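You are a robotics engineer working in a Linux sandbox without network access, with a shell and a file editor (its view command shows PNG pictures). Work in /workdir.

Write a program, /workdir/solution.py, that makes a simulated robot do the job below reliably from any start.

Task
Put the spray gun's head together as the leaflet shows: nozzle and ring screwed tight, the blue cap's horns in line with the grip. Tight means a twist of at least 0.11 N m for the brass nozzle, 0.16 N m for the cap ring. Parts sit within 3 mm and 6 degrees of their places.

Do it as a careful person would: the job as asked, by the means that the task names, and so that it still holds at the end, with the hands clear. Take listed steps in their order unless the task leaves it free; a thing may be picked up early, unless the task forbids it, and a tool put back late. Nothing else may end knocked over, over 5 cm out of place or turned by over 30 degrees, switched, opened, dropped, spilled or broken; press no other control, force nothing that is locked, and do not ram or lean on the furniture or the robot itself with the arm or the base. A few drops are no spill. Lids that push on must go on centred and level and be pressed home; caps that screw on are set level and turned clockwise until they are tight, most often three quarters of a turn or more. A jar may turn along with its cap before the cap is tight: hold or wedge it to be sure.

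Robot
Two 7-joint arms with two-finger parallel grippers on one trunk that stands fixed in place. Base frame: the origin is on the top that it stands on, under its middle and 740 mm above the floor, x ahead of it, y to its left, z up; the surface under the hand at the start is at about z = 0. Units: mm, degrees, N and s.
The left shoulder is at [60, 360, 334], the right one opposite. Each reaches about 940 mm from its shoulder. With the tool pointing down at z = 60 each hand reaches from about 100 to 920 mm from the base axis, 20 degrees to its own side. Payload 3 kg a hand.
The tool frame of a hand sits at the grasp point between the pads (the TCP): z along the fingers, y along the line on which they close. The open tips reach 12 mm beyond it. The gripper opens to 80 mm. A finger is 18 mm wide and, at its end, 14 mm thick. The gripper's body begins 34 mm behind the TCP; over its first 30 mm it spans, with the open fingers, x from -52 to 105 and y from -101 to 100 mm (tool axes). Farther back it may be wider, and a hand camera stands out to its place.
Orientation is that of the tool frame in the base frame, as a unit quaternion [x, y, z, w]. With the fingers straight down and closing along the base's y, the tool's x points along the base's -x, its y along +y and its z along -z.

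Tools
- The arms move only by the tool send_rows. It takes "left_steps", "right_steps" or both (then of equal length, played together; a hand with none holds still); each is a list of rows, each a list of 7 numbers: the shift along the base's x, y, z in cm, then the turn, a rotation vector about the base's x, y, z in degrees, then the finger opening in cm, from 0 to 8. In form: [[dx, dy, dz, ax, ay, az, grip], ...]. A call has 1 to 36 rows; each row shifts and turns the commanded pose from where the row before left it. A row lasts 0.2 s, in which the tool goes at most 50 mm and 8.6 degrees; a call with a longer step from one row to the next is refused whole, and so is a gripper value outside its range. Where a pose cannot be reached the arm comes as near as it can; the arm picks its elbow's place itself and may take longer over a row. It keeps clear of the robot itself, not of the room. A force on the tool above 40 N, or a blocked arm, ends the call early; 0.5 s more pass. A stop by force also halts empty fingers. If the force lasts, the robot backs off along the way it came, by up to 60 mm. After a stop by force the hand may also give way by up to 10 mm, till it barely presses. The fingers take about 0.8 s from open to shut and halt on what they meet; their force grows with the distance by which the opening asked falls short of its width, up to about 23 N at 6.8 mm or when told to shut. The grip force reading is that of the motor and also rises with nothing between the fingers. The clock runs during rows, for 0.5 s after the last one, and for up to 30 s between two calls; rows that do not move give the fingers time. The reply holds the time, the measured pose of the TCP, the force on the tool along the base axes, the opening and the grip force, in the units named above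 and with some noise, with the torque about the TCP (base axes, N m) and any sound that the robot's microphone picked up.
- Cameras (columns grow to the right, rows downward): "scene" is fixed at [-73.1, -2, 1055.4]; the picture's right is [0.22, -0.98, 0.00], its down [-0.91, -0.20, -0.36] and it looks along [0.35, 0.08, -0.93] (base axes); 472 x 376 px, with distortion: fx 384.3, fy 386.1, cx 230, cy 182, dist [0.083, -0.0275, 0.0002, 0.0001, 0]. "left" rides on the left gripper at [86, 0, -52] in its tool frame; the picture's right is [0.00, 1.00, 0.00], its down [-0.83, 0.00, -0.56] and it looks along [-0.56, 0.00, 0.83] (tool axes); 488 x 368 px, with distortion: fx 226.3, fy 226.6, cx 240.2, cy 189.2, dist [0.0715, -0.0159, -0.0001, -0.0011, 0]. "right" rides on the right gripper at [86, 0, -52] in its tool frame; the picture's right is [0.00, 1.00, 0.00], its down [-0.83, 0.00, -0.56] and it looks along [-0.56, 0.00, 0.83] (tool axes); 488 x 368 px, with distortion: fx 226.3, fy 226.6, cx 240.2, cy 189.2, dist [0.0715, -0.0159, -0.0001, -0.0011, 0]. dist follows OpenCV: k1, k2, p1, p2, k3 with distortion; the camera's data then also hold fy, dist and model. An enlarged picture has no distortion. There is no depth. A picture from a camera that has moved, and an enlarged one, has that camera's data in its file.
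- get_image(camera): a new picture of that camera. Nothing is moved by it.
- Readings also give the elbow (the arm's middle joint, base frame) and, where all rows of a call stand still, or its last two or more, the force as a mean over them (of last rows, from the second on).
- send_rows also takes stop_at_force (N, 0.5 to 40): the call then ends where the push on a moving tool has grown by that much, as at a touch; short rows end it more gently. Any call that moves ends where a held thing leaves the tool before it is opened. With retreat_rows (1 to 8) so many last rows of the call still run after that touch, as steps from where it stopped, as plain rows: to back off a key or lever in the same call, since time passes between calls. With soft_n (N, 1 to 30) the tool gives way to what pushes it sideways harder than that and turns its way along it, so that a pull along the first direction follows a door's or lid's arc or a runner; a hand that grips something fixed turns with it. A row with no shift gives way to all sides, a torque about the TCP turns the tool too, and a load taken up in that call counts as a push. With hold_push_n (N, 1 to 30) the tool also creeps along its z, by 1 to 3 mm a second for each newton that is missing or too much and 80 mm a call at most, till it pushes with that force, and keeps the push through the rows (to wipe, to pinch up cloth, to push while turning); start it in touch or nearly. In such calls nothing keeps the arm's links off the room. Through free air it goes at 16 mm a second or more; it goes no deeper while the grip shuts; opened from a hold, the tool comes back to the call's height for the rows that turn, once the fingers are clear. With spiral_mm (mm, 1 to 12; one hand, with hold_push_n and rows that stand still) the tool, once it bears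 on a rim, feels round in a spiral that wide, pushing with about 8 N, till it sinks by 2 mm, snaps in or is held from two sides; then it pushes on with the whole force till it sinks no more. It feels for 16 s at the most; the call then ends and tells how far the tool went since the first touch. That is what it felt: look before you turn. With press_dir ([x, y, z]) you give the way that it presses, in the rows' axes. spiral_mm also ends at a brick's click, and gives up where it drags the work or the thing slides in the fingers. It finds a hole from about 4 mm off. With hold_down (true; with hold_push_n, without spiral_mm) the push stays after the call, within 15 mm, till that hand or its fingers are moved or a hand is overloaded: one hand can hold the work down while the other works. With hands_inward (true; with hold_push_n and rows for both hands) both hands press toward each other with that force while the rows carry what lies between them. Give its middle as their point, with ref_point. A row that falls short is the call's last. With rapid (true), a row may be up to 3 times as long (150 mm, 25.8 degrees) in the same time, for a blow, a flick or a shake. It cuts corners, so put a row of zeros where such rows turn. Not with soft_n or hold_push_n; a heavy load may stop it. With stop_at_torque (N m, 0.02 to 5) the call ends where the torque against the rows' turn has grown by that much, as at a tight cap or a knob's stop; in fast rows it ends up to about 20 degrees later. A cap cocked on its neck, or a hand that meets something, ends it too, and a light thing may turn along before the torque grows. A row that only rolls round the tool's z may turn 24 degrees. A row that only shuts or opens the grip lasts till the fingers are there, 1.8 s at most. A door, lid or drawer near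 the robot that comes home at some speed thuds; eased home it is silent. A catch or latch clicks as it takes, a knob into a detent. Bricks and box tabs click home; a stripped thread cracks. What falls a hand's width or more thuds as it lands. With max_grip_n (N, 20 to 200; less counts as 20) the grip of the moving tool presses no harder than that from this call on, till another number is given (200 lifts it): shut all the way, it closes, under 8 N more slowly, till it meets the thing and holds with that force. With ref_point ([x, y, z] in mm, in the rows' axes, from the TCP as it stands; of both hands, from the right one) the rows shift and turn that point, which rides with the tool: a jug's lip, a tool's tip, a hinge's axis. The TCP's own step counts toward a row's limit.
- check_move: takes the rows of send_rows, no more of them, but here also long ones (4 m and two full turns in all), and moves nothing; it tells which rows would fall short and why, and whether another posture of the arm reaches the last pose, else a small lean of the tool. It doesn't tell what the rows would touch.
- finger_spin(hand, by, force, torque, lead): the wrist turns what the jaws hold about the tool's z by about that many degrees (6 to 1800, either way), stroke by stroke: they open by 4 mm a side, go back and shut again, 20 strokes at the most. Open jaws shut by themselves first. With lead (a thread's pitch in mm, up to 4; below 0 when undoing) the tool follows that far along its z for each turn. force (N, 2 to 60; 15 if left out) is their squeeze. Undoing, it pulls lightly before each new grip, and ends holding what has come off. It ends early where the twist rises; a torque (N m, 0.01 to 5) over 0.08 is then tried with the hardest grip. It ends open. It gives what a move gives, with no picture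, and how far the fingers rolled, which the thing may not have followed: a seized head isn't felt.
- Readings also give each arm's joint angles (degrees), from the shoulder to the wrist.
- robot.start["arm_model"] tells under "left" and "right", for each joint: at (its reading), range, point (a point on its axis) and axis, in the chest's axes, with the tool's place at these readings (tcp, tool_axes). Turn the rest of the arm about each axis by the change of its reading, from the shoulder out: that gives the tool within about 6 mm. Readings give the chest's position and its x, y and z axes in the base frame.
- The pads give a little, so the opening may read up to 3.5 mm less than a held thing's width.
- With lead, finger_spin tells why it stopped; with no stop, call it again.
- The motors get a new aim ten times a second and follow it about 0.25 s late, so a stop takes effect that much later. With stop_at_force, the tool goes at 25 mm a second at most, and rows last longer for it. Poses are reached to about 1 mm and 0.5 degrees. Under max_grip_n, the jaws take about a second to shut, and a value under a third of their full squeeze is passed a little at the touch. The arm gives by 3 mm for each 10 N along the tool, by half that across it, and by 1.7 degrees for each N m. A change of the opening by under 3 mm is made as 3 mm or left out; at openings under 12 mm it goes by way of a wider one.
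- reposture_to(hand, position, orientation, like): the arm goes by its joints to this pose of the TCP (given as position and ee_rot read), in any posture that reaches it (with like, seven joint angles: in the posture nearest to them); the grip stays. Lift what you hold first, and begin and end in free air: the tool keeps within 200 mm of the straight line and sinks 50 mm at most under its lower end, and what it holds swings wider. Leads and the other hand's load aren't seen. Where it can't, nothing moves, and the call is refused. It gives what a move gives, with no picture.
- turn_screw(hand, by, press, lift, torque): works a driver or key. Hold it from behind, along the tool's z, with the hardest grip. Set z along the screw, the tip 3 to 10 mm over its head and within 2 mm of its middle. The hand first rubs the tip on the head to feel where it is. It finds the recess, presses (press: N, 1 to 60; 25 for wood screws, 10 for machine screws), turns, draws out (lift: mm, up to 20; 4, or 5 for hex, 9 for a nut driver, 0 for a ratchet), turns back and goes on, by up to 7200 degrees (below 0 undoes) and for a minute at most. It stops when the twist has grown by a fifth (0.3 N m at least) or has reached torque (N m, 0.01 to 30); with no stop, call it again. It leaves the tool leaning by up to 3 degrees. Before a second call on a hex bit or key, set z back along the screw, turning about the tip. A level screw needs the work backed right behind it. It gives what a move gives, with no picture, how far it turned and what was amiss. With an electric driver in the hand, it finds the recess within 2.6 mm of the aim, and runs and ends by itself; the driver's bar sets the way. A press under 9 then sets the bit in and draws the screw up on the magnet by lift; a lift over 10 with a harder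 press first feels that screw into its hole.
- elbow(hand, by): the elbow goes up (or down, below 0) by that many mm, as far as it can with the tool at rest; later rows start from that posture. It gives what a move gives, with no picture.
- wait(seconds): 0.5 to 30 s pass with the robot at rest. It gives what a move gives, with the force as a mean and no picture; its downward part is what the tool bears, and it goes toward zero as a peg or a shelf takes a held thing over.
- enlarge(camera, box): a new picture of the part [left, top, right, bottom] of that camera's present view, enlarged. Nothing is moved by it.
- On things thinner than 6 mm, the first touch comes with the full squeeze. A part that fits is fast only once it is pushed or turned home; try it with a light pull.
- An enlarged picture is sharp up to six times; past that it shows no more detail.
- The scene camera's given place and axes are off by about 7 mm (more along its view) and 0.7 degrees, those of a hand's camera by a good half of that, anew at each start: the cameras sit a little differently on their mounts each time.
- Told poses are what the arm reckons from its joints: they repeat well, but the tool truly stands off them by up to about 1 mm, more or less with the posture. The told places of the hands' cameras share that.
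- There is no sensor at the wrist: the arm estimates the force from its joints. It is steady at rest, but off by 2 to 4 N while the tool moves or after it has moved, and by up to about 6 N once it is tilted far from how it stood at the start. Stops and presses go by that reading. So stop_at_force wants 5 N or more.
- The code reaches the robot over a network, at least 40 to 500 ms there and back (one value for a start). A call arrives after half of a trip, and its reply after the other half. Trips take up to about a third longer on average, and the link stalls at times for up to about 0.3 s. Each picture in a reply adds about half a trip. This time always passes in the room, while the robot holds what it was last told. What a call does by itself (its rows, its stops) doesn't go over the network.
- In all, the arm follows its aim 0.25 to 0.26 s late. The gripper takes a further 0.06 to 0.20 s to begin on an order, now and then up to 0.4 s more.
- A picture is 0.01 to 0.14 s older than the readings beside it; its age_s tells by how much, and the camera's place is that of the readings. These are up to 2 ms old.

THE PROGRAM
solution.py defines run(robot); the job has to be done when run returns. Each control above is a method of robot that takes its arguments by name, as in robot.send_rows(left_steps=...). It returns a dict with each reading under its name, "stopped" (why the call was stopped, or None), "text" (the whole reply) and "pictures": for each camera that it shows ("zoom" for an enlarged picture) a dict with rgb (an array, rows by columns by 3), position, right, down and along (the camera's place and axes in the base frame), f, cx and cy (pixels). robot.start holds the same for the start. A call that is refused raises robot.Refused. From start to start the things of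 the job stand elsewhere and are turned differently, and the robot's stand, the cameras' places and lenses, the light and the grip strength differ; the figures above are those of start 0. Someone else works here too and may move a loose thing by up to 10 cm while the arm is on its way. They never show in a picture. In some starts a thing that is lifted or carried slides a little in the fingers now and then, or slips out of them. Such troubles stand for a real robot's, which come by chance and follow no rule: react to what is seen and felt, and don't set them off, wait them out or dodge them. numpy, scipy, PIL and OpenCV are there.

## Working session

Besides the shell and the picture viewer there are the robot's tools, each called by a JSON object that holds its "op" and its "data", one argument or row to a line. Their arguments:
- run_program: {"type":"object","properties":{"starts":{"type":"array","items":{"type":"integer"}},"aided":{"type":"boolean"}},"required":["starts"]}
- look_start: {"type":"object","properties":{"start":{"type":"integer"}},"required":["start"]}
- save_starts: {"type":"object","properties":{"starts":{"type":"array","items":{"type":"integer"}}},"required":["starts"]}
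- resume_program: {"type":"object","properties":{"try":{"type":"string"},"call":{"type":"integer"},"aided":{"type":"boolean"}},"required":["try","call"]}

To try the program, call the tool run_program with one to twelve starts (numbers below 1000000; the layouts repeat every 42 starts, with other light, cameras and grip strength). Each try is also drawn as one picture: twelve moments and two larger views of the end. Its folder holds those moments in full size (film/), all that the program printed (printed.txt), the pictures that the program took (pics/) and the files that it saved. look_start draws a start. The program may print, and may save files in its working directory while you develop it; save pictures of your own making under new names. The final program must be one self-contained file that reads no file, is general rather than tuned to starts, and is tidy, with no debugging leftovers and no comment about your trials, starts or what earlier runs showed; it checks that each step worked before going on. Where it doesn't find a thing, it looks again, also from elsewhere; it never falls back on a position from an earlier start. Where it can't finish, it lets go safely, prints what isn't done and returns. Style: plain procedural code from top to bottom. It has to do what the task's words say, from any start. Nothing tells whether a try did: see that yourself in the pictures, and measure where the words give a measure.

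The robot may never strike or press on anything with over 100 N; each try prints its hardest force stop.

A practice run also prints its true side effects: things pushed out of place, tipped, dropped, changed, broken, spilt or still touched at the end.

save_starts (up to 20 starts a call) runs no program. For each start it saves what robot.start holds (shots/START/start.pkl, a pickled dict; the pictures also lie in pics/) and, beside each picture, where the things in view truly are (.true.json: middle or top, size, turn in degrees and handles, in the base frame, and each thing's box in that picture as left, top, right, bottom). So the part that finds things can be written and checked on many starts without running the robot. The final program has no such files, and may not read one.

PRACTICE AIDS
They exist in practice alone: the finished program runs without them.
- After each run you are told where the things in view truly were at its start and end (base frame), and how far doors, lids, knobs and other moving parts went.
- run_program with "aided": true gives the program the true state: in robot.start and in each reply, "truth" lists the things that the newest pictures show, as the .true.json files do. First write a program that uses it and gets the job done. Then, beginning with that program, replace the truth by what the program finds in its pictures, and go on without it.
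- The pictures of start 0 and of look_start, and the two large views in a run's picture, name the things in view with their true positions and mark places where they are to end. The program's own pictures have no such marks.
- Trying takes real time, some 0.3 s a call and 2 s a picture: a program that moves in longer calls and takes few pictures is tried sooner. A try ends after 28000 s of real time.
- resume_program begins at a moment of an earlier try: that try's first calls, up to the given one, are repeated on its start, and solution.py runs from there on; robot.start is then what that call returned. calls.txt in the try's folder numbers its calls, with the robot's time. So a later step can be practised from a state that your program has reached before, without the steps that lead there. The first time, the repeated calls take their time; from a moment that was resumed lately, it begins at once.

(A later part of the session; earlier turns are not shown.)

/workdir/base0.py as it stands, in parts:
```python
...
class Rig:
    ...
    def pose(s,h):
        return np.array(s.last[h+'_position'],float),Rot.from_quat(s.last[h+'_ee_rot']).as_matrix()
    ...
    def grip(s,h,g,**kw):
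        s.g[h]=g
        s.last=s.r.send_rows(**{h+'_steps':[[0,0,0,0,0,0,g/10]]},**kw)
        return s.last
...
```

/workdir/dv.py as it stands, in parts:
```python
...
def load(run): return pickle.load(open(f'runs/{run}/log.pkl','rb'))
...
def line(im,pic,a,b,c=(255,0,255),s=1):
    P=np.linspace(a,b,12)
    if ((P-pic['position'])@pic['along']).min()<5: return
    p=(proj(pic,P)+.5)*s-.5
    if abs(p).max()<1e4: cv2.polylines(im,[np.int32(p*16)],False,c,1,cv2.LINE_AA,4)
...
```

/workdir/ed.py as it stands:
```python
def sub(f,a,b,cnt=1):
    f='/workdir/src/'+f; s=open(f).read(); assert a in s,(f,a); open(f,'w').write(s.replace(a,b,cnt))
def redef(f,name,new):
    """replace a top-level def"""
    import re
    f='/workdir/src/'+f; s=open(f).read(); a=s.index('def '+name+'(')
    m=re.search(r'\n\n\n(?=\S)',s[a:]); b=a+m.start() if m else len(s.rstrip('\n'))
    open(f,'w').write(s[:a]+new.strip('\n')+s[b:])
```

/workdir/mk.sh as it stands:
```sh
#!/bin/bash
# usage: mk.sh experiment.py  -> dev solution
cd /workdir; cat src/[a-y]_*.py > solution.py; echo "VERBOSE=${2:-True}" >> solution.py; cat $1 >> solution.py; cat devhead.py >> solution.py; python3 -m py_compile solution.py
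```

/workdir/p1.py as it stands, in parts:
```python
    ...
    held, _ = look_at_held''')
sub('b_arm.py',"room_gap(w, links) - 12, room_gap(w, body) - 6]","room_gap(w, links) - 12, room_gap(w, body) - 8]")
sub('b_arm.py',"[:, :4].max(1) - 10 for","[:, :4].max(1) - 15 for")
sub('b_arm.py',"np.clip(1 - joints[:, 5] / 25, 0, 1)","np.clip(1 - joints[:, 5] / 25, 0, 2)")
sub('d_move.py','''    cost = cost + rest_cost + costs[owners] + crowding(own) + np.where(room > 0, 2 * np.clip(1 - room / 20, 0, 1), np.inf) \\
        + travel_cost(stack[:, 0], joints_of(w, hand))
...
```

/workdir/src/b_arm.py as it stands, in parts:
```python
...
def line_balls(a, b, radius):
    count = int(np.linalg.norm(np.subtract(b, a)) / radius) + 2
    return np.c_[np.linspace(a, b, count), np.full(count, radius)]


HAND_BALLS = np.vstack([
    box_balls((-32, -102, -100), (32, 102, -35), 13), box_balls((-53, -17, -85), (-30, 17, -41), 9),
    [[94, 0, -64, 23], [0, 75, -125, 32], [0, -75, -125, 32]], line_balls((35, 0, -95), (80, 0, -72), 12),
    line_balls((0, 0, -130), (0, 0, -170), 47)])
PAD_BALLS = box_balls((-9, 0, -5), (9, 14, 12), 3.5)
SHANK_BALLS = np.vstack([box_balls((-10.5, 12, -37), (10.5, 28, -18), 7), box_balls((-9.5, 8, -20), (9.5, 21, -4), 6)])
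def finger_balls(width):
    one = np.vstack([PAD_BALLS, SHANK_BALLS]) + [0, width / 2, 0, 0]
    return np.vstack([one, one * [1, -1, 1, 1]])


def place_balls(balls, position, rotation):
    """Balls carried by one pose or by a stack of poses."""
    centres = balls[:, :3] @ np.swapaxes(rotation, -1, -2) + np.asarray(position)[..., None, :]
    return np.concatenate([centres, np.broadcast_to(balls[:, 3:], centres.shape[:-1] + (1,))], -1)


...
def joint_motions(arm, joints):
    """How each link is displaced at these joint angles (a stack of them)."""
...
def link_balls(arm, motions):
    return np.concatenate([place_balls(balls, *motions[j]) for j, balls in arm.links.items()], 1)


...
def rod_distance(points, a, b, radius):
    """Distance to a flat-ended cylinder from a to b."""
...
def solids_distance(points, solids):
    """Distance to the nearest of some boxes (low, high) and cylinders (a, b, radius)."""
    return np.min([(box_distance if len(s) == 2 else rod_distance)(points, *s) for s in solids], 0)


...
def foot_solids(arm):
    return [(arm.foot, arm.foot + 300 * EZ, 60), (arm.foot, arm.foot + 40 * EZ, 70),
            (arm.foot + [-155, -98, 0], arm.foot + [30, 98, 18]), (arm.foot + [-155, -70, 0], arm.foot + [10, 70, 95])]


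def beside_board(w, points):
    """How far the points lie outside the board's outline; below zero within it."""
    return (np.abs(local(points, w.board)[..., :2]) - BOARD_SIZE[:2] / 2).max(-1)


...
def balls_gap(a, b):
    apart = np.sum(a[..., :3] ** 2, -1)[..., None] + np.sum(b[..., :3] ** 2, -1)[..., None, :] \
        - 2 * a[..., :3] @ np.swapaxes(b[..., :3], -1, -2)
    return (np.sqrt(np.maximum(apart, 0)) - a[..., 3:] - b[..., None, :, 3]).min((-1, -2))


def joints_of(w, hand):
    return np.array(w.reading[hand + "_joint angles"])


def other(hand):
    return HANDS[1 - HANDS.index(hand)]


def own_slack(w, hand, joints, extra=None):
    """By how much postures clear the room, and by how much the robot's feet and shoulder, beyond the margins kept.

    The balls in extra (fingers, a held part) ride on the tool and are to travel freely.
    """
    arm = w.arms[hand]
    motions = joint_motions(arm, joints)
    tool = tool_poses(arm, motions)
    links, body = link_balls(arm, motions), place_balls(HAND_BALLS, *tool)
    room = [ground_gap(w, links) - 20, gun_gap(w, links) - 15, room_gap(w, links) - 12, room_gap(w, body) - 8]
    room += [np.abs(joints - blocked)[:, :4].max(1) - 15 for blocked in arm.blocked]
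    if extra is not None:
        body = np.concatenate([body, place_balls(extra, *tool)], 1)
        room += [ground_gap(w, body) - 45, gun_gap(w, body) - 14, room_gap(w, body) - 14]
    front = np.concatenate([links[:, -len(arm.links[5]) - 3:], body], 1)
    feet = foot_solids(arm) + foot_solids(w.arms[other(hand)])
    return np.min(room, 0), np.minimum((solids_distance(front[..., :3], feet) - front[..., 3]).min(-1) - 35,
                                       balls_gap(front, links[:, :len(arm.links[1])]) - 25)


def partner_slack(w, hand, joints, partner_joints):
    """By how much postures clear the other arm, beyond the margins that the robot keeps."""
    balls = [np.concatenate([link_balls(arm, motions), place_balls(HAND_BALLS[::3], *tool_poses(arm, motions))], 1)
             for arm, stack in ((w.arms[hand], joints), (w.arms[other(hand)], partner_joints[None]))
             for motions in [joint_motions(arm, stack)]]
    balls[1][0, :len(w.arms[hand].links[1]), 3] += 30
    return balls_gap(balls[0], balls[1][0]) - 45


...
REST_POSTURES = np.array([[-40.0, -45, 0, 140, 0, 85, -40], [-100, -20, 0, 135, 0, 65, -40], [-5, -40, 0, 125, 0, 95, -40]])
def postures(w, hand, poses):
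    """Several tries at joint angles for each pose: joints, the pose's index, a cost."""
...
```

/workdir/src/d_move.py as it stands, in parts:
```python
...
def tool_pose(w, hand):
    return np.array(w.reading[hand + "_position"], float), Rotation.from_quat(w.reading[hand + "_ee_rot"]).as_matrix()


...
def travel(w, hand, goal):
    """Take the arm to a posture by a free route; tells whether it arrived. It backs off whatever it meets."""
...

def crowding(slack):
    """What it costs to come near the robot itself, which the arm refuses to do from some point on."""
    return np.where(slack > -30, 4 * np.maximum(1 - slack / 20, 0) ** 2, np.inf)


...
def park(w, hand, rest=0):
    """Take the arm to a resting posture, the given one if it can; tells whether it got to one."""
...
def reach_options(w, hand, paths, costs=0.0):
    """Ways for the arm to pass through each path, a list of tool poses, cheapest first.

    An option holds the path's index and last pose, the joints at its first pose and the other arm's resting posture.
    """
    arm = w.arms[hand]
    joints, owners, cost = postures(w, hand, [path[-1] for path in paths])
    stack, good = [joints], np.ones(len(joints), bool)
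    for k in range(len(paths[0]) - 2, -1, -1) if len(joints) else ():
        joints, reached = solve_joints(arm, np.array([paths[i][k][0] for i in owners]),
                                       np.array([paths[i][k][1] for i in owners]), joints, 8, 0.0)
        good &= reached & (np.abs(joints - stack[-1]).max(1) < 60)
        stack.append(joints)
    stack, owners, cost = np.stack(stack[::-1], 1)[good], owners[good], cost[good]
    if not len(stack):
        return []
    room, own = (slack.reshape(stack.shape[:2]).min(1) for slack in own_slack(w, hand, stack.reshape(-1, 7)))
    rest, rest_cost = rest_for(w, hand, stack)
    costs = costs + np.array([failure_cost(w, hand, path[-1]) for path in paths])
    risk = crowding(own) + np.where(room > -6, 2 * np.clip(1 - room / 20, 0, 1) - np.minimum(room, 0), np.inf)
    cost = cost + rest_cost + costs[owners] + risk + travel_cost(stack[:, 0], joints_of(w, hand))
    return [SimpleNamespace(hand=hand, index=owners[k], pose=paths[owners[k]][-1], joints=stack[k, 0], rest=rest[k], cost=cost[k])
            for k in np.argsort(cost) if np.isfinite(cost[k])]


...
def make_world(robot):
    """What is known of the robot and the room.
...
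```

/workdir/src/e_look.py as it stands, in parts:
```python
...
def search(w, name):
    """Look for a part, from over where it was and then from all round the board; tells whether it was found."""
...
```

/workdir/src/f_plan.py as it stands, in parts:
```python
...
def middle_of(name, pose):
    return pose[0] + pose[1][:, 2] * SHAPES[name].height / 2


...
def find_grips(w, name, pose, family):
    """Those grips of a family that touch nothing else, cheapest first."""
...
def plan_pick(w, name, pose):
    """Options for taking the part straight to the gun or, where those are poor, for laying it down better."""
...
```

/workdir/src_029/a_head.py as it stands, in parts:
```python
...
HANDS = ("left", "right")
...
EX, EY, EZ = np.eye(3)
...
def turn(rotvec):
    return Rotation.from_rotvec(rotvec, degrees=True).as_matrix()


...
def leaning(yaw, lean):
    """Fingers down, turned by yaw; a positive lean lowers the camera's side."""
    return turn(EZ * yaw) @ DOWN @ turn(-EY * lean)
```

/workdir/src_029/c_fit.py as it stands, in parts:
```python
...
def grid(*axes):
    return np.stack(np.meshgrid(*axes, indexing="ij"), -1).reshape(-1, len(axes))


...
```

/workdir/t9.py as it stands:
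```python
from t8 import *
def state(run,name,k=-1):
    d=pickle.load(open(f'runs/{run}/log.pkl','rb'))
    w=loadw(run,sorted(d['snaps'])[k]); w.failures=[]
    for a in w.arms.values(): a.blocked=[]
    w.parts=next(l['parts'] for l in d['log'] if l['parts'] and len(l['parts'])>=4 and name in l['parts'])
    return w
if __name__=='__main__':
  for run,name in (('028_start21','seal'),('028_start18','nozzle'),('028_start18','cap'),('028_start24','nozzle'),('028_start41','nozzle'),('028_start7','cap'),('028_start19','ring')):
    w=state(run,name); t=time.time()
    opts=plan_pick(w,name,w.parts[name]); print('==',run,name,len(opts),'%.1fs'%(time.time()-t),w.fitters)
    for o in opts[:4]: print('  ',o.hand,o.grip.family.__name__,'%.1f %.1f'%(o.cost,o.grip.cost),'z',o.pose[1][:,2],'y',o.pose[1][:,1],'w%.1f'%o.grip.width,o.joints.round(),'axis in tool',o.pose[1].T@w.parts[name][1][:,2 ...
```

```bash
cd /workdir && sed -i "s/    out\['hand-fore'\]=.*/    nf=len(line_balls(np.zeros(3),EZ*140,58)); out['cam-fore']=balls_gap(G['cam'],G['l4']); out['box-fore']=balls_gap(G['box'],G['l4'][:nf]); out['box-side']=balls_gap(G['box'],G['l4'][nf:-3]); out['foreA-ownF']=(solids_distance(G['l4'][:,:3],foot_solids(a))-G['l4'][:,3]).min(); out['side-L1']=balls_gap(G['l4'][nf:],O['ownL1'])/" t14.py && OMP_NUM_THREADS=1 python3 t14.py | sed -n '22,43p'
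```

```text
cam-fore [57. 57. 57. 57. 57. 57.] boundary [60. 62. 62. 62. 63. 64.]
box-fore [119. 131. 131. 133. 143. 146.] boundary [189. 193. 229. 238. 240. 240.]
box-side [61. 67. 69. 71. 71. 72.] boundary [102. 103. 103. 103. 103. 103.]
foreA-ownF [36. 44. 44. 45. 48. 83.] boundary [36. 42. 43. 45. 45. 45.]
side-L1 [-38. -30. -28. -28. -21.  13.] boundary [-38. -29. -29. -25. -24. -24.]
029_start21 35 left [-73, 24, 79, 168, 138, -17, 55] l5-ownL1=19 side-L1=19 l4-ownL1=40 flange-ownL1=42 box-ownF=45
029_start21 60 left [-53, 23, 61, 168, 130, -10, 64] side-L1=12 l4-ownL1=33 box-ownF=44 l5-ownL1=46 flange-ownF=60
029_start21 163 left [-76, -25, 90, 174, 57, 53, -39] side-L1=-24 l4-ownL1=1 cam-ownF=27 foreA-ownF=45 l4-ownF=45
029_start21 187 left [-50, 24, 59, 167, 131, -10, 65] side-L1=19 l4-ownL1=39 box-ownF=46 l5-ownL1=51 flange-ownF=62
029_start21 317 left [-57, 24, 64, 167, 133, -12, 62] side-L1=19 l4-ownL1=40 l5-ownL1=43 box-ownF=47 flange-ownF=63
029_start21 421 left [-56, 24, 64, 168, 132, -11, 62] side-L1=13 l4-ownL1=34 l5-ownL1=40 box-ownF=41 flange-ownF=57
029_start21 423 left [-82, 26, 85, 167, 141, -22, 50] l5-ownL1=18 side-L1=30 flange-ownL1=33 box-ownF=47 l4-ownL1=49
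029_start4 32 right [39, 55, 37, 97, -4, 41, 79] cam-othF=37 cam-fore=72 l4-othL1=90 box-othF=97 l4-othF=106
030_start21 27 left [106, 60, -81, 171, 77, 85, -51] side-L1=-29 l4-ownL1=-3 cam-ownF=28 foreA-ownF=43 l4-ownF=43
030_start21 51 left [-55, 25, 62, 167, 132, -12, 62] side-L1=19 l4-ownL1=39 box-ownF=44 l5-ownL1=46 flange-ownF=61
030_start21 81 right [40, 53, 37, 97, -7, 33, 78] cam-othF=31 cam-fore=71 l4-othL1=80 l4-othF=98 box-othF=99
030_start21 187 left [-76, -27, 90, 174, 58, 54, -40] side-L1=-25 l4-ownL1=0 cam-ownF=27 foreA-ownF=45 l4-ownF=45
030_start21 236 left [-44, -52, 98, 174, 67, 63, -30] side-L1=-38 l4-ownL1=-10 cam-ownF=30 foreA-ownF=36 l4-ownF=36
030_start4 28 right [39, 53, 37, 99, -4, 39, 82] cam-othF=33 l4-othL1=68 cam-fore=73 box-othF=97 l4-othF=105
030_start4 59 right [40, 57, 38, 92, -10, 50, 73] cam-othF=38 cam-fore=70 l4-othL1=77 box-othF=78 l4-othF=96

box-othF [('029_start24', 229, 27), ('029_start24', 230, 27), ('029_start24', 235, 27), ('029_start24', 234, 27), ('029_start24', 338, 27), ('029_start24', 238, 29), ('029_start24', 296, 31), ('029_start24', 298, 31), ('029_start24', 245, 31)]
```

```bash
cd /workdir && cat > p2.py <<'EOF'
from ed import *
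sub('b_arm.py','''    feet = foot_solids(arm) + foot_solids(w.arms[other(hand)])
    return np.min(room, 0), np.minimum((solids_distance(front[..., :3], feet) - front[..., 3]).min(-1) - 35,
                                       balls_gap(front, links[:, :len(arm.links[1])]) - 25)
''','''    feet = solids_distance(front[..., :3], foot_solids(arm) + foot_solids(w.arms[other(hand)])) - front[..., 3]
    feet_margin = 33 + np.clip(45 - front[..., 2] / 4, 0, 24)
    return np.min(room, 0), np.minimum((feet - feet_margin).min(-1), balls_gap(front, links[:, :len(arm.links[1])]) - 28)
''')
sub('b_arm.py',"len(w.arms[hand].links[1]), 3] += 30","len(w.arms[hand].links[1]), 3] += 15")
redef('d_move.py','crowding','''
def crowding(slack, least):
    """What it costs to come near the robot itself, which the arm refuses to do below the least slack."""
    return np.where(slack > least, 4 * np.maximum(1 - slack / 20, 0) ** 2, np.inf)
''')
sub('d_move.py',"crowding(slack)\n","crowding(slack, -30)\n")
sub('d_move.py',"crowding(own)","crowding(own, -7)")
EOF
python3 p2.py; cat > t16.py <<'EOF'
from t9 import *
cases=[(state('028_start21','seal'),'seal'),(state('030_start4','seal',0),'seal')]
for w,name in cases:
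    w.failures=[]
    t=time.time(); opts=plan_pick(w,name,w.parts[name]); print('==',name,middle_of(name,w.parts[name]),w.parts[name][1][:,2],len(opts),'%.1fs'%(time.time()-t),w.fitters)
    seen=[]
    for o in opts:
        if any(o.hand==p.hand and np.abs(o.joints-p.joints).max()<25 for p in seen): continue
        seen.append(o); m=joint_motions(w.arms[o.hand],o.joints[None])
        print('  ',o.hand,o.grip.family.__name__,'%.1f %.1f'%(o.cost,o.grip.cost),'z',o.pose[1][:,2],'x',o.pose[1][:,0],o.joints.round(),o.rest,own_slack(w,o.hand,o.joints[None]),partner_slack(w,o.hand,o.joints[None],REST_POSTURES[o.rest]))
        if len(seen)>7: break
EOF
OMP_NUM_THREADS=1 python3 t16.py
```

```text
== seal [210.88 329.72   9.87] [-0.69  0.    0.72] 1 11.6s {'left': np.float64(3.8735535765619833), 'right': np.float64(0.0)}
   right turning_grips 52.8 5.8 z [-0.31 -0.23 -0.92] x [ 0.93  0.12 -0.34] [  53.   73.   42.   52.  -26.   83. -106.] 2 (array([99.51]), array([9.34])) [-27.79]
== seal [199.9  281.35   6.21] [ 0. -0.  1.] 0 13.6s {'left': np.float64(2.7161630745786907), 'right': np.float64(0.0)}
```

```bash
cd /workdir && grep -A3 "GRIP seal" runs/029_start4/dbg.txt | cut -c1-220; cat > t17.py <<'EOF'
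from t9 import *
cases=[(state('030_start4','seal',0),'seal'),(state('028_start21','seal'),'seal')]
for w,name in cases:
  pose=w.parts[name]; print('=====',middle_of(name,pose),'board',w.board[0],'beside',beside_board(w,middle_of(name,pose)),{k:v[0].round() for k,v in w.parts.items()})
  for fam in (seating_grips,turning_grips,carrying_grips):
    g=find_grips(w,name,pose,fam); print(fam.__name__,len(g))
    if not g: continue
    for h in HANDS:
        arm=w.arms[h]
        j,o,c=postures(w,h,[x.pose for x in g])
        if len(j):
            room,own=own_slack(w,h,j); P=np.array([partner_slack(w,h,j,r) for r in REST_POSTURES]); ps=P.max(0); k=np.argsort(-np.minimum(np.minimum(room+6,own+7),ps+30))[:3]
            print(h,len(j))
            for i in k: print('   room %.0f own %.0f'%(room[i],own[i]),P[:,i].round(),'c %.1f'%c[i],'gc %.1f'%g[o[i]].cost,'z',g[o[i]].pose[1][:,2],'x',g[o[i]].pose[1][:,0],j[i].round())
EOF
OMP_NUM_THREADS=1 python3 t17.py
```

```text
GRIP seal right False turning_grips [199.6 281.1  17. ] [-0.5  0.1 -0.9] [0.2 1.  0. ] [-8.6  0.  11.1] 1.6
  [31] 59.4 send_r r  p[222.7, 276.3, 60.7] F[-0.4, -1.0, -1.7] T[0.14, 0.15, -0.15] w29.6/0.0 q[37, 52, 38, 98, -3, 44, 79]  
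  [32] 61.3 send_r r {'stop_at_force': 12} p[208.5, 279.1, 34.0] F[0.1, 0.3, 0.1] T[-0.04, 0.05, 0.01] w29.6/0.2 q[39, 55, 37, 97, -4, 41, 79]  ["right hand out of reach, approached as far as the arm can: row 5 (row 5: t
  [33] 63.1 send_r r {'stop_at_force': 20} p[222.5, 276.9, 61.6] F[0.2, 0.8, -0.7] T[-0.2, 0.07, -0.23] w29.6/0.0 q[37, 52, 38, 98, -3, 44, 78]  
--
GRIP seal right False turning_grips [197.6 280.3  15.4] [-0.3 -0.1 -1. ] [ 0.3 -1.  -0. ] [ 8.9  0.  11.8] 2.5
  [85] 145.5 send_r r  p[212.6, 283.9, 63.3] F[-0.6, 0.3, 0.4] T[0.05, -0.04, -0.02] w29.6/0.0 q[40, 56, 42, 90, -22, 56, -111]  
  [86] 148.1 send_r r {'stop_at_force': 12} p[197.2, 280.0, 14.9] F[-0.3, 0.8, 0.4] T[-0.02, -0.06, 0.04] w29.6/0.2 q[42, 60, 39, 90, -24, 52, -110]  
  [87] 149.3 send_r r  p[197.2, 280.0, 15.0] F[-0.7, 0.5, 0.1] T[-0.01, -0.11, -0.04] w17.8/35.4 q[42, 60, 39, 90, -25, 52, -109]  
--
GRIP seal right True seating_grips [128.8  99.6  14.2] [-0. -0. -1.] [-0. -1.  0.] [ 0.   0.  12.5] 0.7
  [105] 181.6 send_r r  p[128.9, 99.5, 64.1] F[0.8, -0.4, 0.1] T[0.02, 0.05, -0.2] w32.8/0.0 q[24, 31, 51, 139, -52, 31, -62]  
  [106] 184.1 send_r r {'stop_at_force': 12} p[129.1, 99.7, 14.6] F[-0.3, -0.2, 0.1] T[0.11, 0.11, 0.11] w32.8/0.1 q[32, 38, 41, 136, -62, 27, -55]  
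  [107] 185.3 send_r r  p[129.0, 99.7, 14.6] F[-0.3, -0.2, 0.0] T[0.11, 0.11, 0.12] w18.0/35.3 q[32, 38, 41, 136, -62, 27, -55]  
===== [199.9  281.35   6.21] board [327.14 100.18   4.5 ] beside 12.116013777199797 {'seal': array([200., 281.,   2.]), 'nozzle': array([ 177., -129.,    9.]), 'baffle': array([213.,  57.,   8.]), 'cap': array([ 305., -127.,    9.])}
seating_grips 17
left 4
   room 87 own -14 [228. 232. 292.] c 24.3 gc 0.7 z [-0.  0. -1.] x [ 1.  0. -0.] [-96. -19. 154. 171. 134.  11. 105.]
   room 86 own -14 [228. 233. 292.] c 24.3 gc 0.7 z [-0.  0. -1.] x [ 1.  0. -0.] [-96. -19. 154. 171. 134.  11. 105.]
   room 54 own -44 [309. 318. 333.] c 16.0 gc 4.0 z [-0.1   0.   -0.99] x [-0.99 -0.    0.1 ] [ 30.  19.  15. 166. 135.  -1. -91.]
right 75
   room 52 own -9 [-22. -15.   3.] c 1.0 gc 6.9 z [-0.1   0.   -0.99] x [ 0.99  0.   -0.1 ] [ 48.  53.  31.  97. -30.  40. -87.]
   room 49 own -9 [-38. -15. -42.] c 0.2 gc 6.9 z [-0.1   0.   -0.99] x [ 0.99  0.   -0.1 ] [  77.   47.    0.   98.   10.   37. -111.]
   room 41 own -9 [-22. -15.   7.] c 1.7 gc 6.9 z [-0.1   0.   -0.99] x [ 0.99  0.   -0.1 ] [ 34.  64.  50.  95. -54.  50. -76.]
turning_grips 33
left 16
   room 6 own -8 [158. 167. 225.] c 8.2 gc 4.1 z [-0.57  0.15 -0.81] x [-0.78  0.21  0.59] [-70. -40. 119. 166.  64.  59. -36.]
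   room 6 own -8 [321. 334. 396.] c 8.3 gc 4.1 z [-0.57  0.15 -0.81] x [-0.78  0.21  0.59] [ 37.  13.  -9. 171.  18.  33.  -5.]
   room 6 own -8 [305. 319. 383.] c 8.3 gc 4.1 z [-0.57  0.15 -0.81] x [-0.78  0.21  0.59] [ 48.  14. -17. 170.  23.  34.  -8.]
right 147
   room 0 own -8 [-44. -14. -26.] c 1.6 gc 4.1 z [-0.57  0.15 -0.81] x [-0.78  0.21  0.59] [ 93.  55. -28.  92.  70.  65.  42.]
   room 6 own -8 [-19.   2.   4.] c 0.8 gc 4.1 z [-0.57  0.15 -0.81] x [-0.78  0.21  0.59] [65. 50.  7. 94. 42. 49. 52.]
   room 5 own -8 [17. 47. 35.] c 0.7 gc 4.1 z [-0.57  0.15 -0.81] x [-0.78  0.21  0.59] [34. 61. 42. 97. -2. 40. 78.]
carrying_grips 18
left 4
   room 86 own -14 [227. 231. 291.] c 24.1 gc 10.8 z [ 0.  0. -1.] x [ 1. -0.  0.] [-96. -19. 154. 171. 134.  12. 105.]
   room 86 own -14 [227. 231. 291.] c 24.1 gc 10.8 z [ 0.  0. -1.] x [ 1. -0.  0.] [-96. -19. 154. 171. 134.  11. 104.]
   room 29 own -26 [167. 181. 247.] c 11.4 gc 12.4 z [-0.44  0.   -0.9 ] x [-0.9   0.    0.44] [-66. -36. 116. 171.  79.  53. -33.]
right 75
   room 55 own -14 [-57. -31. -35.] c 0.4 gc 21.3 z [-0.42 -0.11 -0.9 ] x [-0.87 -0.23  0.44] [70. 52.  4. 86. 22. 58. 43.]
   room 32 own -14 [-20.   9.   0.] c 0.9 gc 21.3 z [-0.42 -0.11 -0.9 ] x [-0.87 -0.23  0.44] [ 42.  62.  39.  86. -16.  57.  64.]
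   room 68 own -14 [-43. -30. -15.] c 0.6 gc 10.8 z [ 0.  0. -1.] x [ 1. -0.  0.] [ 62.  48.  17.  99. -21.  36. -89.]
===== [210.88 329.72   9.87] board [330.08 148.26   4.5 ] beside 4.892233598736979 {'seal': array([214., 330.,   7.]), 'nozzle': array([190., -39.,   9.]), 'baffle': array([287., 393.,   8.]), 'cap': array([ 196., -100.,    0.])}
seating_grips 6
right 36
   room -36 own -103 [-46. -44. -48.] c 1.0 gc 7.4 z [ 0.62  0.03 -0.79] x [ 0.76 -0.26  0.59] [124.  70. -49.  90.  12.  36. -76.]
   room -57 own -103 [-46. -44. -48.] c 0.8 gc 7.4 z [ 0.62  0.03 -0.79] x [ 0.76 -0.26  0.59] [113.  61. -35.  90. -14.  36. -61.]
   room -34 own -103 [-46. -44. -48.] c 0.9 gc 7.4 z [ 0.62  0.03 -0.79] x [ 0.76 -0.26  0.59] [104.  57. -25.  89. -28.  39. -53.]
turning_grips 41
left 11
   room 73 own -16 [381. 387. 410.] c 8.5 gc 7.3 z [-0.58 -0.26 -0.77] x [-0.79 -0.04  0.61] [ 19.  13. -14. 170.  34.  38. -23.]
   room 60 own -16 [225. 222. 292.] c 8.6 gc 7.3 z [-0.58 -0.26 -0.77] x [-0.79 -0.04  0.61] [-101.  -35.  120.  166.   64.   61.  -44.]
   room 73 own -16 [364. 369. 416.] c 8.4 gc 7.3 z [-0.58 -0.26 -0.77] x [-0.79 -0.04  0.61] [ 30.  14. -23. 170.  38.  40. -26.]
right 179
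   room 55 own -6 [-52. -47. -25.] c 5.1 gc 5.8 z [-0.31 -0.23 -0.92] x [ 0.93  0.12 -0.34] [  52.   74.   41.   58.  -27.   76. -105.]
   room 58 own -6 [-60. -53. -33.] c 4.3 gc 5.8 z [-0.31 -0.23 -0.92] x [ 0.93  0.12 -0.34] [  56.   70.   32.   59.  -18.   75. -108.]
   room 65 own -16 [-62. -41. -40.] c 2.3 gc 4.4 z [-0.16 -0.21 -0.97] x [ 0.97  0.15 -0.19] [ 50.  71.  44.  65. -38.  72. -98.]
carrying_grips 34
left 12
   room 67 own -11 [421. 444. 418.] c 8.3 gc 21.5 z [-0.61 -0.22 -0.76] x [-0.78  0.    0.63] [-34.  15.  29. 170.   6.  36.  -5.]
   room 67 own -11 [414. 439. 413.] c 8.2 gc 21.5 z [-0.61 -0.22 -0.76] x [-0.78  0.    0.63] [-25.  14.  22. 170.  11.  36.  -9.]
   room 67 own -11 [382. 388. 410.] c 7.7 gc 21.5 z [-0.61 -0.22 -0.76] x [-0.78  0.    0.63] [ 18.  14. -14. 169.  29.  40. -22.]
right 156
   room 21 own -22 [-47. -30. -33.] c 1.7 gc 14.7 z [ 0.06  0.22 -0.97] x [ 0.97 -0.26  0.  ] [ 84.  49.  -6.  98.   9.  20. -92.]
   room 44 own -22 [-47. -30. -22.] c 1.4 gc 14.7 z [ 0.06  0.22 -0.97] x [ 0.97 -0.26  0.  ] [ 64.  51.  15.  96. -28.  23. -68.]
   room 41 own -22 [-47. -30. -22.] c 1.2 gc 14.7 z [ 0.06  0.22 -0.97] x [ 0.97 -0.26  0.  ] [ 61.  52.  18.  96. -33.  24. -65.]
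```

```bash
cd /workdir && cat > e12.py <<'EOF'
import pickle
def job(robot):
    w=make_world(robot); robot.w=w
    rng=np.random.default_rng(5); out=[]
    for rest in (2,1):
        park(w,'left',rest)
        goal=(np.array([340.,170,330]),leaning(0,0))
        j,o,c=postures(w,'right',[goal]); k=np.argmin(c+np.abs(j[:,2]-30)/10); travel(w,'right',j[k])
        p,R=tool_pose(w,'right'); q7=joints_of(w,'right')[6]; print('q',joints_of(w,'right'),joints_of(w,'left'))
        for n in range(260):
            b=rng.uniform(-95,5); d=turn(EZ*b)@EX
            yaw=rng.uniform(-35,235); z=rng.choice([15,15,15,30,60,100,160])
            tiltdir=rng.uniform(-100,100); tilt=rng.uniform(0,42)*(rng.random()>.25)
            tv=np.cross(EZ,turn(EZ*(b+tiltdir))@EX)*tilt
            start=np.array([60,360,z])+d*260
            rows=[[0,0,0,0,0,yaw/2,3.]]*2+[[*((start*[1,1,0]+EZ*(z+60)-p)/10),*tv,3.],[0,0,-6,0,0,0,3.]]+[[*(-d*.55),0,0,0,3.]]*32
            r=robot._r.check_move(right_steps=[list(map(float,x)) for x in rows])
            out.append((rest,start,d,turn(tv)@turn(EZ*yaw)@R,r['text'],joints_of(w,'left')))
    pickle.dump((out,w.arms),open('probe.pkl','wb'))
EOF
./mk.sh e12.py True; pkill -f mc.py; grep -c . mc1.txt; grep -c NONE mc1.txt
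```

```text
416
19
```

{"op": "run_program", "data": {
  "starts": [21],
  "aided": true
}}

```text
start 21: the program ran to its end; ended at 43 s after 528 calls; force stops 0; side effects: none; picture: runs/031_start21/film.png
truly, at the start (base frame, mm): nozzle seal middle [209.0, 330.0, 10.0], turned -164.0 degrees; air baffle middle [286.0, 393.0, 14.0], turned 7.0 degrees; air cap middle [196.0, -100.0, 18.0], turned -84.0 degrees; brass nozzle middle [199.0, -32.0, 9.0], turned 127.0 degrees; cap ring middle [379.0, -15.0, 20.0], turned -143.0 degrees; spray gun leaflet middle [595.0, 161.0, 133.0], turned -86.0 degrees; spray gun middle [310.0, 163.0, 93.0], turned -90.0 degrees; spray gun work board middle [330.0, 150.0, 5.0], turned -90.0 degrees
truly, at the end (base frame, mm): nozzle seal middle [209.0, 330.0, 10.0], turned -164.0 degrees; air baffle middle [286.0, 393.0, 14.0], turned 7.0 degrees; air cap middle [196.0, -100.0, 18.0], turned -84.0 degrees; brass nozzle middle [199.0, -32.0, 9.0], turned 127.0 degrees; cap ring middle [379.0, -15.0, 20.0], turned -143.0 degrees; spray gun middle [310.0, 163.0, 93.0], turned -90.0 degrees; spray gun work board middle [330.0, 150.0, 5.0], turned -90.0 degrees; spray gun leaflet middle [595.0, 161.0, 133.0], turned -86.0 degrees
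  [1] 1.6 wait r {'seconds': 1} p[521.0, -12.5, 375.6] F[0.0, -0.1, 0.0] T[0.01, 0.01, -0.01] w80.0/0.1 q[33, 4, 5, 108, 0, 69, 37]  
  [4] 3.3 repost l  p[382.1, 387.9, 538.3] F[0.4, -0.1, 0.6] T[0.1, -0.15, -0.1] w80.0/0.0 q[-5, -40, 0, 125, 0, 95, -40] dq0  
  [5] 5.4 repost r  p[339.5, 169.9, 329.6] F[0.8, -1.5, -0.2] T[0.15, 0.16, -0.03] w80.0/0.1 q[15, 14, 51, 107, -12, 65, 70] dq1  
q [ 14.8  14.   51.2 106.9 -12.   65.   70.5] [ -5.4 -40.1   0.3 125.    0.   95.  -40. ]
  [6] 23.3 repost l  p[299.3, 672.9, 456.5] F[-0.2, 0.5, -1.4] T[-0.04, -0.22, -0.02] w80.0/0.0 q[-53, -30, 0, 130, 0, 80, -40] dq0  
  [7] 26.2 repost l  p[-16.6, 793.2, 365.1] F[-0.5, 1.3, 0.0] T[0.04, 0.04, -0.13] w80.0/0.1 q[-101, -20, 1, 135, 0, 65, -40] dq1  
  [8] 27.0 repost r  p[339.8, 169.7, 329.7] F[0.9, -1.7, -0.2] T[0.18, 0.17, -0.03] w80.0/0.0 q[15, 14, 51, 107, -12, 65, 70] dq1  
q [ 14.8  14.   51.2 106.9 -11.9  65.   70.3] [-101.2  -20.     1.1  134.9    0.2   65.2  -40. ]
calls 8 pics 2 real 670 cpu 2
```

```bash
cd /workdir && cat > t18.py <<'EOF'
from lib import *
import re,collections
out,arms=pickle.load(open('runs/031_start21/probe.pkl','rb'))
print(collections.Counter(re.sub(r'[\d.]+|, ','',o[4].split('(',1)[-1]) for o in out))
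S=[]
for rest,start,d,R,text,ql in out:
    m=re.search(r'\(row (\d+): ([^;]*); short by ([\d.]+) mm and ([\d.]+)',text)
    if not m or int(m.group(1))<5 or 'body' not in m.group(2): continue
    n=int(m.group(1)); p=start-d*5.5*(n-4)+d*2.75
    S.append((rest,p,R,float(m.group(3)),ql,d))
print(len(S),collections.Counter(s[3] for s in S))
pickle.dump((S,arms),open('probeS.pkl','wb'))
foot=arms['left'].foot; L=[]
z=HAND_BALLS[:,2]; cam=HAND_BALLS[:,0]>34
names=np.where(cam,'cam',np.where(z<=-120,'fl',np.where(HAND_BALLS[:,0]<-33,'back','box')))
B=np.vstack([HAND_BALLS,line_balls((0,0,-190),(0,0,-245),48),finger_balls(30)]); names=np.r_[names,['l5']*3,['fing']*len(finger_balls(30))]
for rest,p,R,sh,ql,d in S:
    P=place_balls(B,p,R); r=np.hypot(*(P[:,:2]-foot[:2]).T)-P[:,3]; k=np.argmin(r+np.clip(P[:,2]-140,0,60)*.25)
    L.append((rest,names[k],r[k],P[k,2],np.degrees(np.arctan2(d[1],d[0])),B[k,:3]))
import matplotlib; matplotlib.use('Agg'); import matplotlib.pyplot as plt
f,ax=plt.subplots(1,2,figsize=(15,8))
for nm in set(names):
    for a,rest in zip(ax,(2,1)):
        X=np.array([(l[2],l[3]) for l in L if l[1]==nm and l[0]==rest])
        if len(X): a.plot(X[:,0],X[:,1],'o',label=nm)
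for a in ax: a.legend(); a.grid()
plt.savefig('probe.png',dpi=80)
EOF
python3 t18.py
```

```text
Counter({"row : the arm would meet the robot's body; short by  mm and  degrees; no clear posture reaches the last pose from here)": 415, 'row : the arm would meet the other arm; short by  mm and  degrees; no clear posture reaches the last pose from here)': 87, 'row : the arm is stretched; short by  mm and  degrees; no clear posture reaches the last pose from here)': 18})
370 Counter({6.0: 84, 8.0: 80, 5.0: 58, 7.0: 54, 3.0: 51, 4.0: 43})Traceback (most recent call last):
  File "/workdir/t18.py", line 20, in <module>
    import matplotlib; matplotlib.use('Agg'); import matplotlib.pyplot as plt
    ^^^^^^^^^^^^^^^^^
ModuleNotFoundError: No module named 'matplotlib'
```

```bash
cd /workdir && python3 - <<'EOF'
s=open('t18.py').read()
s=s.replace("p=start-d*5.5*(n-4)+d*2.75","p=start-d*(5.5*(n-4)-float(m.group(3)))").replace("or 'body' not in m.group(2): continue","or 'meet' not in m.group(2): continue").replace("ql,d))","ql,d,'body' in m.group(2)))").replace("for rest,p,R,sh,ql,d in S:","for rest,p,R,sh,ql,d,body in S:").replace("B[k,:3]))","B[k,:3],body))")
s=s[:s.index('import matplotlib')]+'''
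im=np.full((900,1400,3),255,np.uint8); col=dict(cam=(0,0,255),fl=(0,160,0),back=(255,0,255),box=(255,0,0),l5=(0,0,0),fing=(0,200,200))
for i in range(2):
    for r in range(40,180,10): cv2.line(im,(i*700+(r-40)*5,0),(i*700+(r-40)*5,900),(220,220,220)); cv2.putText(im,str(r),(i*700+(r-40)*5,890),0,.4,(0,0,0))
for zz in range(0,420,20): cv2.line(im,(0,870-zz*2),(1400,870-zz*2),(220,220,220)); cv2.putText(im,str(zz),(0,870-zz*2),0,.4,(0,0,0))
for l in L: cv2.circle(im,(int((l[0]==1)*700+(l[2]-40)*5),int(870-l[3]*2)),4,col[l[1]],-1 if l[6] else 1)
for i,(k,c) in enumerate(col.items()): cv2.putText(im,k,(600,20+20*i),0,.6,c)
cv2.imwrite('probe.png',im)
'''
open('t18.py','w').write(s)
EOF
python3 t18.py
```

```text
Counter({"row : the arm would meet the robot's body; short by  mm and  degrees; no clear posture reaches the last pose from here)": 415, 'row : the arm would meet the other arm; short by  mm and  degrees; no clear posture reaches the last pose from here)': 87, 'row : the arm is stretched; short by  mm and  degrees; no clear posture reaches the last pose from here)': 18})
453 Counter({6.0: 115, 8.0: 92, 5.0: 72, 7.0: 63, 3.0: 58, 4.0: 53})
```

View /workdir/probe.png

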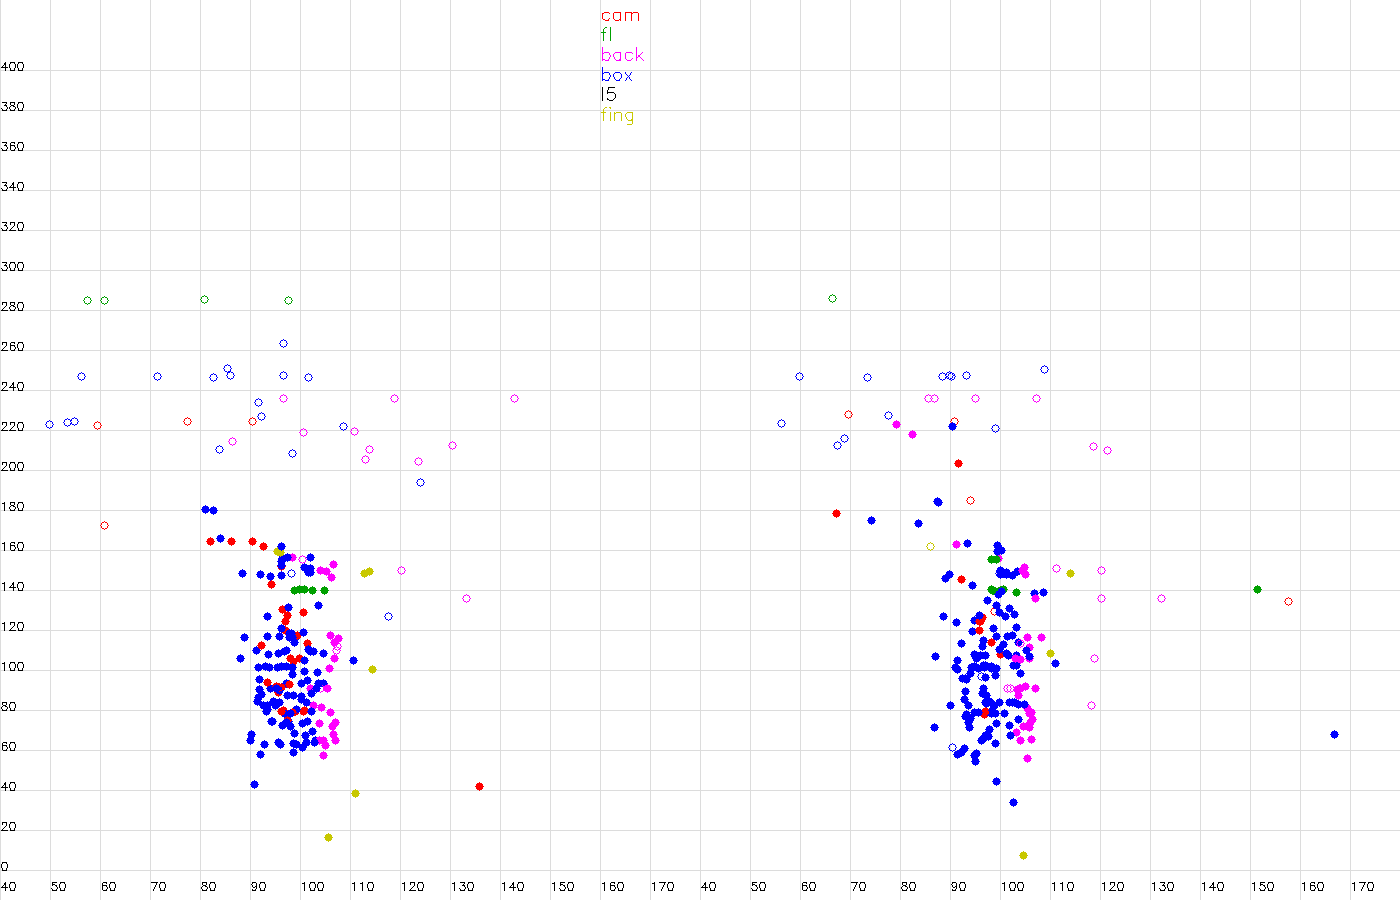

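```bash
cd /workdir && cat > t19.py <<'EOF'
from lib import *
from scipy.optimize import least_squares
S,arms=pickle.load(open('probeS.pkl','rb')); foot=arms['left'].foot
Sb=[s for s in S if s[6]]; P=np.array([s[1] for s in Sb]); R=np.array([s[2] for s in Sb])
def model(x):
    b=x[1:].reshape(-1,4); b=np.vstack([b,b*[1,-1,1,1]]); B=place_balls(b,P,R)
    return (rod_distance(B[...,:3],foot-200*EZ,foot+x[0]*EZ,80)-B[...,3]).min(-1)
b0=np.array([[0,75,-65,50],[0,25,-65,50],[0,75,-110,50],[94,0,-64,40],[0,0,-140,65],[-35,0,-62,40],[0,25,-10,35]],float)
x0=np.r_[140,b0.ravel()]
r=least_squares(lambda x:np.r_[model(x),(x-x0)*.03],x0,loss='soft_l1'); m=model(r.x)
print(r.x[0],'\n',r.x[1:].reshape(-1,4).round(1)); print(np.percentile(m,[1,5,25,50,75,95,99]))
# with the present balls
def cur(H,rad,extra):
    B=place_balls(np.vstack([HAND_BALLS,extra]),P,R); return (rod_distance(B[...,:3],foot-200*EZ,foot+H*EZ,rad)-B[...,3]).min(-1)
for H in (130,140,150):
    print(H,np.percentile(cur(H,70,np.zeros((0,4))),[1,5,25,50,75,95,99]))
# other-arm boundary
for rest in (2,1):
  G=[]
  for s in S:
    if s[6] or s[0]!=rest: continue
    a=arms['left']; L=link_balls(a,joint_motions(a,s[4][None]))[0]; n=len(line_balls(np.zeros(3),EZ*130,62))
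    H=place_balls(HAND_BALLS,s[1],s[2]); W=place_balls(line_balls((0,0,-190),(0,0,-245),48),s[1],s[2])
    G.append((balls_gap(H,L),balls_gap(W,L),balls_gap(np.vstack([H,W]),L[:n]),balls_gap(np.vstack([H,W]),L[n:]),np.degrees(np.arctan2(s[5][1],s[5][0])),s[1][2]))
  G=np.array(G); print(rest); print(G[np.argsort(G[:,4])].round().astype(int).T)
EOF
python3 t19.py
```

```text
139.9375297103702 
 [[   0.2   81.   -51.    46.9]
 [   0.    25.   -65.    50. ]
 [ -10.7   82.7 -110.8   39.7]
 [ 100.     6.8  -62.7   32.5]
 [  -0.    -0.  -140.    65. ]
 [ -55.5   16.1  -44.4   21.1]
 [  -0.9   49.8    0.7   36.7]]
[-6.29 -3.32 -1.38 -0.03  1.42  3.64 36.64]
130 [18.87 21.88 26.27 29.78 34.51 42.49 82.8 ]
140 [18.87 21.45 25.98 29.06 33.4  40.08 75.96]
150 [17.31 21.21 25.77 28.79 32.94 39.06 67.69]
2
[[ 22   1 -12  23  51  66  47  -4   0  -7  40  16  11  12 -10  17  -3   1 -19  41   5 -20   7 -20   4  -5   3  11  14   3  -1   5   4  60  78  86  30  63  62  42  23  41  75 134]
 [ 31  80  31  23  15   8   9  16  48  26   4  17  15  12  10  23  54   3  23   1   7   7   7   6  14  25   3  11  13   4  -1  52  43  67  70  92  36  51  62  63  62  57  63 101]
 [ 22   1 -12  23  15   8   9  -4   0  -7   4  16  11  12 -10  17  -3   1 -19   1   5 -20   7 -20   4  -5   3  11  13   3  -1   5   4  60  70  86  30  51  62  42  23  41  63 101]
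 [ 83  53  45  86  79  64  73  53  61  54  64  80  49  67  17  77  51  45  29  53  43  11  59  35  41  15  38  59  66  11  34  11   8  71  83  91  41  52  63  47  24  47  63 102]
 [-92 -92 -91 -89 -89 -83 -79 -76 -76 -73 -73 -70 -67 -65 -65 -62 -61 -58 -58 -56 -55 -54 -54 -54 -48 -48 -46 -46 -45 -44 -40 -34 -16 -14 -13 -11 -11  -3  -2  -1  -1   2   3   5]
 [160 160 160 160  60  15  60 160 160 160  60 160 160 160 160 160 160 160 160  60 160 160 160 160 160 160 160 160 160 160 160 160 160 100 100 160 160 100 160 160 160 160 100  30]]
1
[[ 18  23   5   6  45  14  20  16  -4  19  -5  22  35  13  35  -9 -17  98  49  22 -13  51  24  82 105  29 -16  -4  68  26  13  67  73  53  67  67  64  53 132]
 [ -4  -3  21  52  95  41  10  12  30  19  58  22  20  55  20  22  30  89  17  22  24  15  25  47  75  18  25  52  10  26  25   9  75  17   9   9  14  20 123]
 [ 18  25   5   6  45  14  19  16  -4  19  -5  22  20  13  20  -9 -17  89  17  22 -13  15  24  47  75  18 -16  -4  10  26  13   9  73  17   9   9  14  20 123]
 [ -4  -3  12  14  50  16  10  12  30  27  39  65  55  47  56  44  17 147  73  47  40  65  56 106 134  67  38  53  61  73  58  62 105  77  62  62  71  83 184]
 [-87 -87 -65 -58 -57 -54 -49 -46 -44 -38 -31 -30 -29 -28 -28 -28 -28 -27 -26 -25 -20 -19 -18 -15 -14  -8  -8  -7  -6  -6  -5  -4  -4  -4  -3  -1  -1   0   0]
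 [160 160 160 160 160 160 160 160 160 160 160 160 100 160 100 160 160  60  60 160 160  60 160  30  15 100 160 160  15 160 160  15 100  60  15  15  30  60  60]]
```

```bash
cd /workdir && cat > p3.py <<'EOF'
from ed import *
sub('b_arm.py','''    feet = solids_distance(front[..., :3], foot_solids(arm) + foot_solids(w.arms[other(hand)])) - front[..., 3]
    feet_margin = 33 + np.clip(45 - front[..., 2] / 4, 0, 24)
    return np.min(room, 0), np.minimum((feet - feet_margin).min(-1), balls_gap(front, links[:, :len(arm.links[1])]) - 28)
''','''    guard, own = place_balls(GUARD_BALLS, *tool), [balls_gap(front, links[:, :len(arm.links[1])]) - 28]
    for each in w.arms.values():
        own += [(solids_distance(front[..., :3], foot_solids(each)) - front[..., 3]).min(-1) - 33,
                (rod_distance(guard[..., :3], each.foot, each.foot + 140 * EZ, 80) - guard[..., 3]).min(-1) - 9]
    return np.min(room, 0), np.min(own, 0)
''')
sub('b_arm.py','''PAD_BALLS =''','''# The room round the hand that the robot keeps free of its own feet.
GUARD_BALLS = np.array([(x, side * y, z, radius) for side in (1, -1) for x, y, z, radius in (
    (0, 81, -51, 47), (0, 25, -65, 50), (-11, 83, -111, 40), (100, 7, -63, 33), (0, 0, -140, 65), (-55, 16, -44, 21))], float)
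PAD_BALLS =''')
EOF
python3 p3.py; OMP_NUM_THREADS=1 python3 t16.py
```

```text
== seal [210.88 329.72   9.87] [-0.69  0.    0.72] 1 11.4s {'left': np.float64(3.8735535765619833), 'right': np.float64(0.0)}
   right turning_grips 51.9 5.8 z [-0.31 -0.23 -0.92] x [ 0.93  0.12 -0.34] [  53.   73.   42.   52.  -26.   83. -106.] 2 (array([99.51]), array([9.34])) [-27.79]
== seal [199.9  281.35   6.21] [ 0. -0.  1.] 14 8.2s {'left': np.float64(2.7161630745786907), 'right': np.float64(0.0)}
   right seating_grips 21.7 6.9 z [-0.1   0.   -0.99] x [ 0.99  0.   -0.1 ] [ 31.  60.  54.  97. -51.  54. -77.] 2 (array([74.9]), array([3.67])) [-2.63]
   right turning_grips 22.9 4.1 z [-0.57  0.15 -0.81] x [-0.78  0.21  0.59] [30. 57. 44. 98. -1. 44. 77.] 0 (array([16.56]), array([26.96])) [25.08]
   right turning_grips 24.7 2.5 z [-0.3  -0.08 -0.95] x [ 0.92  0.25 -0.31] [  31.   64.   54.   89.  -38.   61. -103.] 1 (array([75.14]), array([8.91])) [7.5]
   right turning_grips 26.2 4.1 z [-0.57  0.15 -0.81] x [-0.78  0.21  0.59] [63. 45.  6. 95. 41. 53. 53.] 2 (array([36.08]), array([26.96])) [24.53]
   left turning_grips 31.7 4.1 z [-0.57  0.15 -0.81] x [-0.78  0.21  0.59] [-19.   4.  41. 169.   2.  44.   6.] 0 (array([36.1]), array([26.96])) [365.97]
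   left turning_grips 31.7 4.1 z [-0.57  0.15 -0.81] x [-0.78  0.21  0.59] [ 41.   4. -16. 168.   9.  44.   1.] 0 (array([36.1]), array([26.96])) [339.97]
   left turning_grips 31.8 4.1 z [-0.57  0.15 -0.81] x [-0.78  0.21  0.59] [-64. -34. 105. 165.  50.  61. -29.] 0 (array([36.1]), array([19.03])) [176.3]
   left turning_grips 32.5 4.1 z [-0.57  0.15 -0.81] x [-0.78  0.21  0.59] [ 99.  11. -68. 168.  25.  47. -11.] 0 (array([36.1]), array([26.96])) [279.81]
```

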